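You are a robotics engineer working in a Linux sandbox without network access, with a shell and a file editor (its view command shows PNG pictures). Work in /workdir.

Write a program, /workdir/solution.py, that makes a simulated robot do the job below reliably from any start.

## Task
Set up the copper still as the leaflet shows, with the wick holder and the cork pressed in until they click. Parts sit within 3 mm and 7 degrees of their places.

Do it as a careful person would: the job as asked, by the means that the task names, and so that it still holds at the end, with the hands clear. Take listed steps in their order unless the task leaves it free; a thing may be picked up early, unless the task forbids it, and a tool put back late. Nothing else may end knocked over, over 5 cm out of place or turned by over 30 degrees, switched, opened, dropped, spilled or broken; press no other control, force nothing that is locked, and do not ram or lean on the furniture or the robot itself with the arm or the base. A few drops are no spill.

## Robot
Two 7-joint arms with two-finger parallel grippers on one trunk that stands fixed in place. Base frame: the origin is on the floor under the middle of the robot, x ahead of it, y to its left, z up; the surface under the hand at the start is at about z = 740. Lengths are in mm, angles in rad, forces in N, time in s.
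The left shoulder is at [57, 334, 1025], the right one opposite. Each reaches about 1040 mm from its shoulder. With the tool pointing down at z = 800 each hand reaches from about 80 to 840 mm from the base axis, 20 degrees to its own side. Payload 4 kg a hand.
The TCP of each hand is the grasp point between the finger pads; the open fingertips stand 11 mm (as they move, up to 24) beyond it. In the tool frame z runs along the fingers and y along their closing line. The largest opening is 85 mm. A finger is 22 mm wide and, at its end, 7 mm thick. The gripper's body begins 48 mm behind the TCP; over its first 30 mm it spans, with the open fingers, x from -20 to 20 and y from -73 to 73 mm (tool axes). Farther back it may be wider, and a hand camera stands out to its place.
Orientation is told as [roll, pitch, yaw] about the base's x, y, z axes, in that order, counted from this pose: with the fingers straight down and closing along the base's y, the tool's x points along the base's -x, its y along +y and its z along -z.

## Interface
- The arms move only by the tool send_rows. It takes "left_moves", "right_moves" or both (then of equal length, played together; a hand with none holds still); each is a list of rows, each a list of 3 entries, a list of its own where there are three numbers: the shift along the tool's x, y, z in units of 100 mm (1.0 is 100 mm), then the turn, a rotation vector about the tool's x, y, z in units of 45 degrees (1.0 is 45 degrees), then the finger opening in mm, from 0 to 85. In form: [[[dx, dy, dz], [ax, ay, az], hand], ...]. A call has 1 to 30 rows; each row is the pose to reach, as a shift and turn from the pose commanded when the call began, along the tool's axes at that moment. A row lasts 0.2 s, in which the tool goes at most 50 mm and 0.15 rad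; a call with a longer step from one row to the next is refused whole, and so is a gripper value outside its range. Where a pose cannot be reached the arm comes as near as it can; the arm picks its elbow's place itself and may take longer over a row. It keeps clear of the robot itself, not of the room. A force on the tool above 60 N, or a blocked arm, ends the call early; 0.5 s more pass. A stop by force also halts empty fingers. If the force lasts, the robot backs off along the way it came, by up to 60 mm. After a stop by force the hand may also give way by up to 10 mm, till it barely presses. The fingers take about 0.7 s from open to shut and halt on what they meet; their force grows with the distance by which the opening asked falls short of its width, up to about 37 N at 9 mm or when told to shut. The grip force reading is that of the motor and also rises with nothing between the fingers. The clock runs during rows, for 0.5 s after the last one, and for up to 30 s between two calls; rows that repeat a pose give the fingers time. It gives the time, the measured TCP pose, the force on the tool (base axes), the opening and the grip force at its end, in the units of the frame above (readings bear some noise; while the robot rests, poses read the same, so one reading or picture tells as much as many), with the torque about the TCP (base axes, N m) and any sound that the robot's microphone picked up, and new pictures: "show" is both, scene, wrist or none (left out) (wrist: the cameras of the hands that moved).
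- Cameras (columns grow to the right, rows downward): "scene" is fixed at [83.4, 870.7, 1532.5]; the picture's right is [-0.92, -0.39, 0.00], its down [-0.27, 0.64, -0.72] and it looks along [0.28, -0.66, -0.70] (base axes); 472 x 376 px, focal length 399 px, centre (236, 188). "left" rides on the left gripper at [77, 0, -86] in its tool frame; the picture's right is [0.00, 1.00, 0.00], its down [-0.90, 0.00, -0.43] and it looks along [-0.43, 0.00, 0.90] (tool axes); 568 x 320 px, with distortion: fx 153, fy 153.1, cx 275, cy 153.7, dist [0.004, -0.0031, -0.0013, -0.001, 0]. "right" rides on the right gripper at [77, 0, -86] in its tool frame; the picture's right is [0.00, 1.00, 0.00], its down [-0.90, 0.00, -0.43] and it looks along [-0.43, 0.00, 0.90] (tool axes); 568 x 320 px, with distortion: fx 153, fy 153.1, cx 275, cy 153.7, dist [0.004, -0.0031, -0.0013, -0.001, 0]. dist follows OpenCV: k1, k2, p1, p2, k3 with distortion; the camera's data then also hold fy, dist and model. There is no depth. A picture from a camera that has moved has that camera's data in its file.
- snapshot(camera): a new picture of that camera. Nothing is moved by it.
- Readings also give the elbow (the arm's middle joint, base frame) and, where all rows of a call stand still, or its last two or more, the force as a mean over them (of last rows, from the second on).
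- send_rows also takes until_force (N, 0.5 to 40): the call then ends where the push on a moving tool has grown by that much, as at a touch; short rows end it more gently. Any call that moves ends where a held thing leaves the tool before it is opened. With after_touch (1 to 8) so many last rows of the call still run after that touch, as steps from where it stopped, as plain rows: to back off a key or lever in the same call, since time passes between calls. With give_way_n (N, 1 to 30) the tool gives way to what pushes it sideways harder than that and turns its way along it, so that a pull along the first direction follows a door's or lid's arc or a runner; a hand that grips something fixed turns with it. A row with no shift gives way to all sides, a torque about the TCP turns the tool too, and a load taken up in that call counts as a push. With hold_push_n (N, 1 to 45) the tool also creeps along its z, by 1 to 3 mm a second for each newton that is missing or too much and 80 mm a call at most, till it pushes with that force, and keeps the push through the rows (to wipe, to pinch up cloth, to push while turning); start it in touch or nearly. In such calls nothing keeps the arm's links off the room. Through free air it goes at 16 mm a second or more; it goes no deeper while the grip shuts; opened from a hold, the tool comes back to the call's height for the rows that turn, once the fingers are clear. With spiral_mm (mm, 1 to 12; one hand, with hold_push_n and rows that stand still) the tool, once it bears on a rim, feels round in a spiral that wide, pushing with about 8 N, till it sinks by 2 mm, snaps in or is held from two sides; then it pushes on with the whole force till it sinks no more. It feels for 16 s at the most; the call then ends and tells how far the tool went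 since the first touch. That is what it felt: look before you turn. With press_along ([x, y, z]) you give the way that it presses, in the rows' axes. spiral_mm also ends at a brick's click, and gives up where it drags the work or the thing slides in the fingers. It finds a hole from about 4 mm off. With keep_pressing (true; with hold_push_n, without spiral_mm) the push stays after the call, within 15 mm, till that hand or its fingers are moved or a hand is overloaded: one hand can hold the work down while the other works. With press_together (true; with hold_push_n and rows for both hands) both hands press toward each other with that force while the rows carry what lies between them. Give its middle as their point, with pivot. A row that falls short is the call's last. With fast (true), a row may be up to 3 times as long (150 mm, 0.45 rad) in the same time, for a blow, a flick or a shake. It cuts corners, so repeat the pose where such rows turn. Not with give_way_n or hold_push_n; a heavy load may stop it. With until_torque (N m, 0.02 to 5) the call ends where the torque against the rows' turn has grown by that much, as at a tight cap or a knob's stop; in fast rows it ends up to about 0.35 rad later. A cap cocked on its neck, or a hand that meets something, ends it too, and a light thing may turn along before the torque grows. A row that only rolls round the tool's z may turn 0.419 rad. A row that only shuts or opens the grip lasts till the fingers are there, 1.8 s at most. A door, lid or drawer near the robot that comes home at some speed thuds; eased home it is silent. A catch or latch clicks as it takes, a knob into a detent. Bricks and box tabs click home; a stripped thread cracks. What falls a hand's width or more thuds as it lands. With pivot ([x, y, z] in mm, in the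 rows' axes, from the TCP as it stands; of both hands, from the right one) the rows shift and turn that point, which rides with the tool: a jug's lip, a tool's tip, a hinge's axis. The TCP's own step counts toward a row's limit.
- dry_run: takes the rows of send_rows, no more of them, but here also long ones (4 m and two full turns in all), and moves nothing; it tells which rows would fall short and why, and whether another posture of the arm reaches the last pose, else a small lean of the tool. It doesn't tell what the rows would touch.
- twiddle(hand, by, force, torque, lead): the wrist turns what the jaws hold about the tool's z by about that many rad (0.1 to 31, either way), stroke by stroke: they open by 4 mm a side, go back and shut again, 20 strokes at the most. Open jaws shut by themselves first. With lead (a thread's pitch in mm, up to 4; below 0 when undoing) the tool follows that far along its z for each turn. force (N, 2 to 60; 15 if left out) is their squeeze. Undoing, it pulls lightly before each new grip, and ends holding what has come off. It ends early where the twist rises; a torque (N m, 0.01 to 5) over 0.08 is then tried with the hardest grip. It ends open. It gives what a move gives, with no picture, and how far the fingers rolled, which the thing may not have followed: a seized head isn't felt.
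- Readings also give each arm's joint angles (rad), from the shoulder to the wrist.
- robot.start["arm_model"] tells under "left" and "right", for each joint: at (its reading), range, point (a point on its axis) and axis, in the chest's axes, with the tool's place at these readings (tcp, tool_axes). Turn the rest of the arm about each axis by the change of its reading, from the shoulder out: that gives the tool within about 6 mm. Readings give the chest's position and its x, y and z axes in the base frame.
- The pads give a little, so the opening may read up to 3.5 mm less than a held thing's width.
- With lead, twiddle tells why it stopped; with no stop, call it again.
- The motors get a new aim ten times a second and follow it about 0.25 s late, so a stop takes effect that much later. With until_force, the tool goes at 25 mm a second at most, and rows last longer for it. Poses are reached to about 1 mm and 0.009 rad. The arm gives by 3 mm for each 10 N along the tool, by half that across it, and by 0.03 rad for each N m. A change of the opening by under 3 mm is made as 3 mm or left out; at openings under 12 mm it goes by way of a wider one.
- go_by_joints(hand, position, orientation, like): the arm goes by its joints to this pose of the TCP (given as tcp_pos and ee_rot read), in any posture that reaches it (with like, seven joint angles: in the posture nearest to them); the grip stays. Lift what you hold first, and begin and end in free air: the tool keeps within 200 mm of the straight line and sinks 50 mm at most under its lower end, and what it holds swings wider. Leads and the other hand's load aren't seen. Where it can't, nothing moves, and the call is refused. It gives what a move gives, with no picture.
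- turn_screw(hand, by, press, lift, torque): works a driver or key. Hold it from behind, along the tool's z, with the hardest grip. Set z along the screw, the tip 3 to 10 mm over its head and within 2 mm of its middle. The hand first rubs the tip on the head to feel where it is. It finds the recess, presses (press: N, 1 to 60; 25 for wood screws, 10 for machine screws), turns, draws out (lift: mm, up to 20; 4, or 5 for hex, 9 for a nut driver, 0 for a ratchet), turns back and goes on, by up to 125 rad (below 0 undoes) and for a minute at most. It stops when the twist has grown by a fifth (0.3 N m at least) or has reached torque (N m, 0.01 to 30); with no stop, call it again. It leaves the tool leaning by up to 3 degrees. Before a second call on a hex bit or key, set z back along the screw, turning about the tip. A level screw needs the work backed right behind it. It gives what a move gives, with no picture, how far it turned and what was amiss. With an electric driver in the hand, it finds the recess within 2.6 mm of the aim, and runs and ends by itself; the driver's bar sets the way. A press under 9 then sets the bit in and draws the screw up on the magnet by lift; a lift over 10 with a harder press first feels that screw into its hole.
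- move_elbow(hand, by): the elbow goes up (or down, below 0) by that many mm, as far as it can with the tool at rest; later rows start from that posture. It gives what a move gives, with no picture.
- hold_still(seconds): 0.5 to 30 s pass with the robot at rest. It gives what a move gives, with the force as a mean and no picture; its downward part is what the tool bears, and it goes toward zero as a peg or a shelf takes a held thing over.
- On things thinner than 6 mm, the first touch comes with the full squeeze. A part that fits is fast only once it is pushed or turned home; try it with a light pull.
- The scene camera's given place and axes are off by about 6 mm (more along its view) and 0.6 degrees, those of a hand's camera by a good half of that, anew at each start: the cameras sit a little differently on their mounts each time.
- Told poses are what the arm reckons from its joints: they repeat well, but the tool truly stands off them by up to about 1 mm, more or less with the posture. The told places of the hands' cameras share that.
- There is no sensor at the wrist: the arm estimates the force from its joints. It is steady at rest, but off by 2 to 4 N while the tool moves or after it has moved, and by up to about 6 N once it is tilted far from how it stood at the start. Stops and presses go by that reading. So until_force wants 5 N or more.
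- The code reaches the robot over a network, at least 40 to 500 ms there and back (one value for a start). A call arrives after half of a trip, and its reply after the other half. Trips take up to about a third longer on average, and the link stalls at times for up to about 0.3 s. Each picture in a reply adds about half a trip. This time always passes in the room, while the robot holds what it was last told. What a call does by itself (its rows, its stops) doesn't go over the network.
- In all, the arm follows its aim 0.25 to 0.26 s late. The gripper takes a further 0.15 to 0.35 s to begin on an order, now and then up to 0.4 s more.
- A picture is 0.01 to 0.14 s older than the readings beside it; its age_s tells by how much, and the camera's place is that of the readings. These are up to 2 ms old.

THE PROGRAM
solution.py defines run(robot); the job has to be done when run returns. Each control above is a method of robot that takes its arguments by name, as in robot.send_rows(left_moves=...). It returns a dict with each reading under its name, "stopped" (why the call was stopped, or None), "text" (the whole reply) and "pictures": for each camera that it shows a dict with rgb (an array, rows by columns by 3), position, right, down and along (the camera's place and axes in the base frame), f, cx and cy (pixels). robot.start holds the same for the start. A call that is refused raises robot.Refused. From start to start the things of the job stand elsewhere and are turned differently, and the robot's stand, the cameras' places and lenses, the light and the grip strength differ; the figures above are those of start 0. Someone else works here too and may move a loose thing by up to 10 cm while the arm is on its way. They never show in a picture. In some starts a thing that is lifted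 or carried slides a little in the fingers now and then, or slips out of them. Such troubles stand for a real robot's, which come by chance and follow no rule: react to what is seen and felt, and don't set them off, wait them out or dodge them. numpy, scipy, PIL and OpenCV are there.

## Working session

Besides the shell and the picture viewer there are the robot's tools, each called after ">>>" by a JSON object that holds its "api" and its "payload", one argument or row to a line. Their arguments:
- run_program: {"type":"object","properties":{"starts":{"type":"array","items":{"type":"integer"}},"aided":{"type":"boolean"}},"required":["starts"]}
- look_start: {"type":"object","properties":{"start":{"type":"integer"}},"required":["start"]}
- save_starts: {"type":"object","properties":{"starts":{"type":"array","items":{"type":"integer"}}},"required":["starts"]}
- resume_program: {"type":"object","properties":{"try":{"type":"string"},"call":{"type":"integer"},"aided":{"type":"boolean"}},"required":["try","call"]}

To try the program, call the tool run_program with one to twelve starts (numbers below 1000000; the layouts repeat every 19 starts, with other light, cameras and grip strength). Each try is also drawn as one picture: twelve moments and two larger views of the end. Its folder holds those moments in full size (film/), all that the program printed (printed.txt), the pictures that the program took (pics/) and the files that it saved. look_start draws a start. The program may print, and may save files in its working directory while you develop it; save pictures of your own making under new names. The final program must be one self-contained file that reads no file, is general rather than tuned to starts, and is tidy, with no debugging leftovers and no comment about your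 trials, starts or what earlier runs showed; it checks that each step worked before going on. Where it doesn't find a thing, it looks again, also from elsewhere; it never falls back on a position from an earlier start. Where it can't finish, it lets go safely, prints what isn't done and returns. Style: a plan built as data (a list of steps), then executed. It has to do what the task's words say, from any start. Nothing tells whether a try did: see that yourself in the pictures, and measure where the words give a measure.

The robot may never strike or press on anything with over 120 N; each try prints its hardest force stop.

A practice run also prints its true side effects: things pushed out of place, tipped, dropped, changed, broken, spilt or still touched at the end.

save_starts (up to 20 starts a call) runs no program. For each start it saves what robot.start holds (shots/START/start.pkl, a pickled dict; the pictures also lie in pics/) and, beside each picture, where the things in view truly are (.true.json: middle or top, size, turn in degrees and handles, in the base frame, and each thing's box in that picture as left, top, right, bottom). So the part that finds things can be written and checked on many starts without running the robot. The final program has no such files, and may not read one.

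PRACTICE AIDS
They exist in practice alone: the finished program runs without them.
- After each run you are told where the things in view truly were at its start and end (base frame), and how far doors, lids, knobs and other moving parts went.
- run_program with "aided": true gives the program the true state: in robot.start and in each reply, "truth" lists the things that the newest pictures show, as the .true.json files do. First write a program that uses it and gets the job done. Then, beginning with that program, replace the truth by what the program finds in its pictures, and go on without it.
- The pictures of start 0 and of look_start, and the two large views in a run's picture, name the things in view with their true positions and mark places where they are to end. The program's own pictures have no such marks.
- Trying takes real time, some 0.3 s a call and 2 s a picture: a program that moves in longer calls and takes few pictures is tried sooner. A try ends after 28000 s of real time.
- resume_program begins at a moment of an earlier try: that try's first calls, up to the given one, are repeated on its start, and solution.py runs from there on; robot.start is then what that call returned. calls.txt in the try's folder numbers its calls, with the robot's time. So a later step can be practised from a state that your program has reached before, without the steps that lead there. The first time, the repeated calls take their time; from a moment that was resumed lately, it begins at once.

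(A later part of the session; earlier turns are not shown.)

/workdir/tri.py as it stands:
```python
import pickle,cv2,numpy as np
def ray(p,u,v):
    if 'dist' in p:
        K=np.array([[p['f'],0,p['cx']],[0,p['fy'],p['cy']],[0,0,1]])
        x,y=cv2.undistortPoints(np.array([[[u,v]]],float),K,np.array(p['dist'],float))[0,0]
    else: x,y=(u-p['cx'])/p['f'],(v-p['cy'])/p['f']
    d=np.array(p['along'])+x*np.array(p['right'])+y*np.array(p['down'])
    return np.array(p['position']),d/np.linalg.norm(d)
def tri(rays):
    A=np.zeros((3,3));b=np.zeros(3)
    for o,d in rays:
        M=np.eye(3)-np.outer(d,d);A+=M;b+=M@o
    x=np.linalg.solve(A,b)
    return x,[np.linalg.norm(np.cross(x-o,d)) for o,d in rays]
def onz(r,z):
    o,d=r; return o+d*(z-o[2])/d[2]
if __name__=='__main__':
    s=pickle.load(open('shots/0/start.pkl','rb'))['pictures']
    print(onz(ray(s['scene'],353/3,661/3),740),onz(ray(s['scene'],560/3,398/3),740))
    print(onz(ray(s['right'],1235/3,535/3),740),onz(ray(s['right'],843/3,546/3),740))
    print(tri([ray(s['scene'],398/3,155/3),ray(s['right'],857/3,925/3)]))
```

```bash
cd /workdir; cat dev/rec.py dev/e6.py vt.py sv.py t10.py fake.py t8.py lay.py tr.py
```

```text
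import pickle as _pk, time as _time
class Rec:
    """records all calls"""
    def __init__(s,robot):
        s._r=robot;s.start=robot.start;s.Refused=robot.Refused;s.tag='';s.f=open('log.pkl','wb');s.last=robot.start;s.n=0;s.put(('start',{},robot.start))
    def put(s,x): _pk.dump(x,s.f);s.f.flush()
    def __getattr__(s,n):
        f=getattr(s._r,n)
        def g(**kw):
            t=_time.time();r=f(**kw);r['real']=_time.time()-t;r['tag']=s.tag;s.n+=1
            if 'left_tcp_pos' not in r: s.put((n,kw,{**{k:v for k,v in s.last.items() if k.startswith(('left_','right_','t'))},**r,'noread':1}))
            else: s.last=r;s.put((n,kw,r))
            return r
        return g
    def save(s): pass
def run(robot):
    t0=_time.process_time();rec=Rec(robot);c=Crew(rec)
    rec.tag='over';c.overview()
    for h in c.hands[::-1]:
        rec.tag='cal';c.calibrate(h);rec.tag='scan';c.scan(h)
    _pk.dump(({h.name:h.mount.fix for h in c.hands},c.room.table,{k:t.pose for k,t in c.room.things.items()}),open('room.pkl','wb'))
    print('cpu',round(_time.process_time()-t0))
import pickle,glob,sys,time
import numpy as np
np.set_printoptions(precision=2,suppress=True,linewidth=160)
for f in sorted(glob.glob('/workdir/src/[0-9]*.py')): exec(compile(open(f).read(),f,'exec'))
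def toolpose(r,n): return pose(r[n+'_tcp_pos'],Rotation.from_euler('xyz',r[n+'_ee_rot']).as_matrix()@np.diag([-1.,1,-1]))
def rundir(run): return (glob.glob(f'/workdir/runs/{run}')+glob.glob(f'/workdir/runs/{run}_*'))[0]
def readlog(run):
    f=open(rundir(run)+'/log.pkl','rb');log=[]
    try:
        while 1: log.append(pickle.load(f))
    except (EOFError,pickle.UnpicklingError): pass
    return log[0] if isinstance(log[0],list) else log
def load(run):
    log=readlog(run);M={'left':Mount(),'right':Mount()};S=[]
    for i,(n,k,r) in enumerate(log):
        for a,p in r.get('pictures',{}).items():
            if a in M:
                s=Shot(p,toolpose(r,a),r[a+'_finger_gap'],M[a]);s.tag=r.get('tag','');s.arm=a;s.gap=r[a+'_finger_gap'];s.reply=r;s.i=i;S.append(s)
    return S,M,log
def overlay(shot,items,centre=None,size=60,out=420,gain=1.0):
    c=shot.project(carry(items[0][1],items[0][0].middle) if centre is None else np.array(centre,float))
    k=out/size;A=np.array([[k,0,out/2-k*c[0]],[0,k,out/2-k*c[1]]])
    im=cv2.warpAffine(shot.rgb[...,::-1],A,(out,out),flags=cv2.INTER_CUBIC)
    im=np.clip(255*(im/255.)**0.75*gain,0,255).astype('u1')
    for sh,pl in items:
        e=carry(inverse(pl),shot.eye)
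        P,_,w=sh.outline(e,pl[2,:3],np.linalg.norm(e-sh.middle)/153/k*7)
        for (u,v),q in zip(shot.project(carry(pl,P))@A[:,:2].T+A[:,2],w):
            if abs(u)<5000 and abs(v)<5000: cv2.circle(im,(int(u*8),int(v*8)),7,(255,255,0) if q>.5 else (255,0,255),-1,cv2.LINE_AA,3)
    return im
def sheet(ims,cols,name='a'):
    ims=list(ims)
    while len(ims)%cols: ims.append(ims[0]*0)
    cv2.imwrite(f'/workdir/v/{name}.png',np.vstack([np.hstack(ims[j:j+cols]) for j in range(0,len(ims),cols)]))
# survey data with recomputed calibration
from vt import *
import os
RUNS=['009_start%d'%k if k in(0,8) else ('010_start%d' if k<11 else '011_start%d')%k for k in range(19)]
def survey(k):
    run=RUNS[k];S,M,log=load(run);f=rundir(run)+'/room2.pkl'
    if not os.path.exists(f):
        fx,tb,ps=pickle.load(open(rundir(run)+'/room.pkl','rb'))
        for a in ('right','left'):
            C=[s for s in S if s.tag=='cal' and s.arm==a]
            ps['board'],su=fit(BOARD,ps['board'],C,10*ON_TABLE+.05*TURNING,mount=M[a],spreads=(9,7,6,5,4,3,2,1.5,1,1,.7));fx[a]=M[a].fix
        pickle.dump((fx,tb,ps),open(f,'wb'))
    fx,tb,ps=pickle.load(open(f,'rb'))
    for a in M: M[a].fix=fx[a]
    room=Room(tb);room.add(Thing('leaflet',LEAFLET,ps['leaflet'],8));room.add(Thing('board',BOARD,ps['board']))
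    return S,room,log
if __name__=='__main__':
    ims=[]
    for k in range(19): S,room,log=survey(k)
    for k in (5,16):
        S,room,log=survey(k);t=time.time()
        ev=Evidence([s for s in S if s.tag in('cal','scan')],room.table.min(0),room.table.max(0),2.5,100,[th.body.points for th in room.things.values()]);print(time.time()-t)
        pal=np.array([(60,130,60),(110,160,210),(40,80,200),(30,210,230),(70,70,70),(230,230,230),(220,80,20),(200,60,160),(0,0,0)])
        L=np.maximum(ev.levels[3],0)/100.
        ims.append(cv2.resize(np.clip(np.tensordot(L,pal,(0,0)),0,255).astype('u1')[::-1,::-1],(1440,840))[200:])
    sheet(ims,1)
from sv import *
from tr import tposes
for k in map(int,sys.argv[1:]):
    S,room,log=survey(k);t=time.time();S=[s for s in S if s.tag in('cal','scan')]
    ev=Evidence(S,room.table.min(0)-(50,0),room.table.max(0),2.5,100,room.things.values(),room.table)
    known=list(room.things.values());txt=[]
    F=[t for q,t in identify(RACKS,ev,S,known)]
    F+=[t for q,t in identify(LOOSE,ev,S,known+F)]
    T={n:p for n,sh,p in tposes(k)}
    for th in F:
        d=np.linalg.norm(th.middle[:2]-carry(T[th.name],th.shape.middle)[:2]) if th.name in T else 0
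        x=(f"/{th.q[1][0][0]}{th.q[1][0][1][:3]}" if th.q[1] and th.q[1][0][0]>th.q[0]-.07 else '')+(f" t{np.degrees(tilt_of(th.pose)):.0f}" if tilt_of(th.pose)>.1 and th.name not in('coil','wick holder') else '')+(f" D{d:.0f}" if d>4 and th.name not in('trivet','tripod') or d>20 else '')
        if x or th.q[0]<.42: txt.append(f"{th.name[:4]} {th.q[0]:.2f}"+x)
    print(k,round(time.time()-t),'s',', '.join(txt),'MISSING',set(LOOSE)-{th.name for th in F},[p[:2].round() for p in ev.spots(2)],flush=True)
    pickle.dump({th.name:th.pose for th in known+F},open(rundir(RUNS[k])+'/parts.pkl','wb'))
from vt import *
class Fake:
    class Refused(Exception): pass
    def __init__(f,k):
        s=f.start=pickle.load(open(f'/workdir/shots/{k%19}/start.pkl','rb'));f.r=dict(s);f.n=0;f.t=0
        f.ch={n:Chain(s['arm_model'][n],np.array(s['chest position'])) for n in('left','right')};f.q={n:f.ch[n].rest.copy() for n in f.ch};f.aim={n:f.ch[n].tool for n in f.ch}
    def set(f,n,P,g=None):
        f.aim[n]=P;f.r=dict(f.r);f.r.update({n+'_tcp_pos':P[:3,3].tolist(),n+'_ee_rot':Rotation.from_matrix(P[:3,:3]@tool_axes(0)).as_euler('xyz').tolist(),n+'_joint angles':f.q[n].tolist()})
        if g is not None: f.r[n+'_finger_gap']=g
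    def send_rows(f,**k):
        f.n+=1
        for n in f.ch:
            if n+'_moves' not in k: continue
            A=L=f.aim[n];assert len(k[n+'_moves'])<=30;f.t+=.8+.2*len(k[n+'_moves'])
            for d,a,g in k[n+'_moves']:
                P=A@pose(np.array(d)*100,turn(np.array(a)*np.pi/4));q=f.ch[n].step(f.q[n],P)
                D=inverse(L)@P;assert np.linalg.norm(D[:3,3])<=50 and np.linalg.norm(turn_vector(D[:3,:3]))<=.15,D;L=P
                if f.ch[n].leeway(q)<0: print('LEEWAY',n,P[:3,3].round(),q)
                if q is not None: f.q[n]=q
            f.set(n,P,g)
        return dict(f.r)
    def go_by_joints(f,hand,position,orientation,like):
        f.n+=1;f.t+=2;f.q[hand]=np.array(like);f.set(hand,pose(position,Rotation.from_euler('xyz',orientation).as_matrix()@tool_axes(0)));return dict(f.r)
    def snapshot(f,camera): f.n+=1;f.t+=.5;return {'pictures':f.start['pictures'],'text':''}
from fake import *
from tr import tposes
for k in range(0,19,2):
    f=Fake(k);c=Crew(f);t=time.time()
    S=[h.look() for h in c.hands];c.know_table(Evidence(S,(0,-1000),(1400,1100),6,0).table())
    for h in c.hands: h.settle_elbow(h.home);h.at_home=True
    mid=c.room.table.mean(0);out=[]
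    for h in c.hands: s=h.look_at(np.r_[mid+(120,130*h.side),800],450,0.6,-0.4*h.side);out.append(h.aim[:3,3].round().tolist())
    c.room.add(Thing('leaflet',LEAFLET,pose((c.room.table.min(0)[0]+450,mid[1],740))@LEAFLET_REST,8));c.room.add(Thing('board',BOARD,tposes(k)[0][2]));c.room.floor=840
    for h in c.hands[::-1]:
        board=c.room.things['board'];bearing=np.arctan2(*(board.middle-h.chain.shoulder)[1::-1])
        for yaw,slant in ((0.6, 0.7), (1.6, 0.15), (3.0, 0.0), (4.4, 0.3), (5.5, 0.55)): h.look_at(board.middle,210,slant,bearing+h.side*yaw);out.append(round(h.reading('joint angles')[6],1))
        c.scan(h)
    print(k,f.n,round(f.t),round(time.time()-t,1),*out)
import json,glob,pickle,numpy as np,cv2
def truth(k):
    T={}
    for f in sorted(glob.glob(f'/workdir/shots/{k}/pics/*.true.json')):
        for t in json.load(open(f))['things']:
            T[(t['name'],round(t['centre'][0]),round(t['centre'][1]))]=t
    return list(T.values())
if __name__=='__main__':
  ims=[]
  for k in range(19):
    im=np.full((300,440,3),255,'u1');S=0.33
    P=lambda x,y:(int(220-y*S),int(330-x*S))
    for t in truth(k):
        x,y,z=t['centre'];a=np.radians(t['yaw']);w,h=t['size'][:2]
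        c=[P(x+np.cos(a)*i*w/2-np.sin(a)*j*h/2,y+np.sin(a)*i*w/2+np.cos(a)*j*h/2) for i,j in((1,1),(1,-1),(-1,-1),(-1,1))]
        cv2.polylines(im,[np.array(c)],True,(0,0,255) if t['tilt']>20 else (0,0,0));cv2.putText(im,t['name'].split()[-1][:3],P(x,y),0,0.35,(255,0,0))
    cv2.putText(im,str(k),(4,20),0,0.7,(0,100,0));cv2.circle(im,P(57,334),3,(0,128,0));cv2.circle(im,P(57,-334),3,(0,128,0));im[:,0]=0;im[0]=0
    ims.append(im)
  ims.append(im*0)
  cv2.imwrite('v/lay.png',np.vstack([np.hstack(ims[j:j+4]) for j in range(0,20,4)]))
# truth -> (name, shape, pose)
from vt import *
from lay import truth
NM={'still board':'board','spirit lamp':'lamp','iron leg':'leg','trivet ring':'trivet','copper boiler':'boiler','sieve plate':'sieve','copper column':'column','lavender basket':'basket','onion dome':'dome','blue flask':'flask','small funnel':'funnel','cooler tripod':'tripod','cooler can':'can','cooling coil':'coil'}
def tposes(k):
    out=[]
    for t in truth(k%19):
        n=NM[t['name']];sh=globals()[n.upper()];P=pose([*t['centre'][:2],754 if n=='leg' else 740],yaw=np.radians(t['yaw']))
        if n=='trivet': P=P@pose([0,-8.4,0])
        if n=='tripod': P=P@pose([0,-6.6,0])
        if n=='coil':
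            R=turn(UP*np.radians(t['yaw']-90))@turn([0,np.pi/2,0]);P=pose(np.array(t['centre'])-R[:,2]*63,R)
        out.append((n,sh,P))
    return out
def render(s,items):
    mat=np.full(s.size[::-1],-1);dep=np.full(s.size[::-1],np.inf);who=mat.copy()
    for i,(n,sh,P) in enumerate(items):
        m=s.cover([carry(P,sh.points)],1);v,u=np.nonzero(m)
        if not len(u): continue
        d,mm=sh.cast(carry(inverse(P),s.eye),s.rays(np.c_[u,v])@P[:3,:3]);mm=sh.materials[mm];k=d<dep[v,u]
        mat[v[k],u[k]]=mm[k];dep[v[k],u[k]]=d[k];who[v[k],u[k]]=i
    return mat,dep,who
```

```bash
cd /workdir; ls v start0/pics runs | head -80; cat leaf.py; ls runs/007_start0/pics | head -80 | tr '\n' ' '
```

```text
runs:
002_start0
003_start0
004_start0
005_start0
006_start0
007_start0
008_start0
008_start1
008_start2
008_start3
009_start0
009_start8
010_start1
010_start10
010_start2
010_start3
010_start4
010_start5
010_start6
010_start7
010_start9
011_start11
011_start12
011_start13
011_start14
011_start15
011_start16
011_start17
011_start18

start0/pics:
000_left.json
000_left.png
000_right.json
000_right.png
000_scene.json
000_scene.png

v:
a.png
b.png
lay.png
leaf0.png
leaf1.png
leaf2.png
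m0.png
m1.png
s0_left.png
s0_right.png
s0_scene.png
from tri import *
log=pickle.load(open('runs/004_start0/log.pkl','rb'))
pics=[r['pictures']['left'] for n,k,r in log[1:] if r['pictures']]
TL,TR,BL=[np.array(v,float) for v in [[802,347,1011],[817.5,-72.6,1010.4],[649,339,750]]]
def proj(p,X):
    d=X-p['position'];z=d@p['along'];x=d@p['right']/z;y=d@p['down']/z
    k1,k2,p1,p2,_=p['dist'];r2=x*x+y*y;s=1+k1*r2+k2*r2*r2
    return p['cx']+p['f']*(x*s+2*p1*x*y+p2*(r2+2*x*x)),p['cy']+p['fy']*(y*s+p1*(r2+2*y*y)+2*p2*x*y)
i=0;rows=[]
for row,v in enumerate((0.28,0.56,0.83)):
    us=[0.12,0.31,0.5,0.69,0.88];ims={}
    for u in (us if row%2==0 else us[::-1]):
        U,V=np.meshgrid(np.linspace(u-.11,u+.11,560),np.linspace(v-.145,v+.145,520))
        X=TL+U[...,None]*(TR-TL)+V[...,None]*(BL-TL)
        a,b=proj(pics[i],X)
        im=cv2.remap(pics[i]['rgb'][...,::-1],a.astype('f4'),b.astype('f4'),cv2.INTER_CUBIC)
        ims[u]=np.clip(255*(im/200.)**0.8,0,255).astype('u1');i+=1
    rows+= [ims[u] for u in us]
for k in range(3):
    s=rows[k*6:k*6+6]
    cv2.imwrite(f'v/leaf{k}.png',np.vstack([np.hstack(s[j:j+3]) for j in range(0,len(s),3)]))
000_left.json 000_left.png 000_right.json 000_right.png 000_scene.json 000_scene.png 005_right.json 005_right.png 007_right.json 007_right.png 010_right.json 010_right.png 012_right.json 012_right.png 015_right.json 015_right.png 020_right.json 020_right.png 023_right.json 023_right.png 025_right.json 025_right.png 028_right.json 028_right.png 030_right.json 030_right.png 032_right.json 032_right.png 035_right.json 035_right.png 037_right.json 037_right.png 040_right.json 040_right.png 042_right.json 042_right.png 044_right.json 044_right.png 047_right.json 047_right.png 049_right.json 049_right.png 051_right.json 051_right.png 054_right.json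 054_right.png 058_right.json 058_right.png 060_right.json 060_right.png 063_right.json 063_right.png 065_left.json 065_left.png 071_left.json 071_left.png 074_right.json 074_right.png 076_right.json 076_right.png 084_left.json 084_left.png 090_left.json 090_left.png 092_right.json 092_right.png 094_right.json 094_right.png 102_left.json 102_left.png 107_left.json 107_left.png 110_right.json 110_right.png 112_right.json 112_right.png 119_left.json 119_left.png 125_left.json 125_left.png 
```

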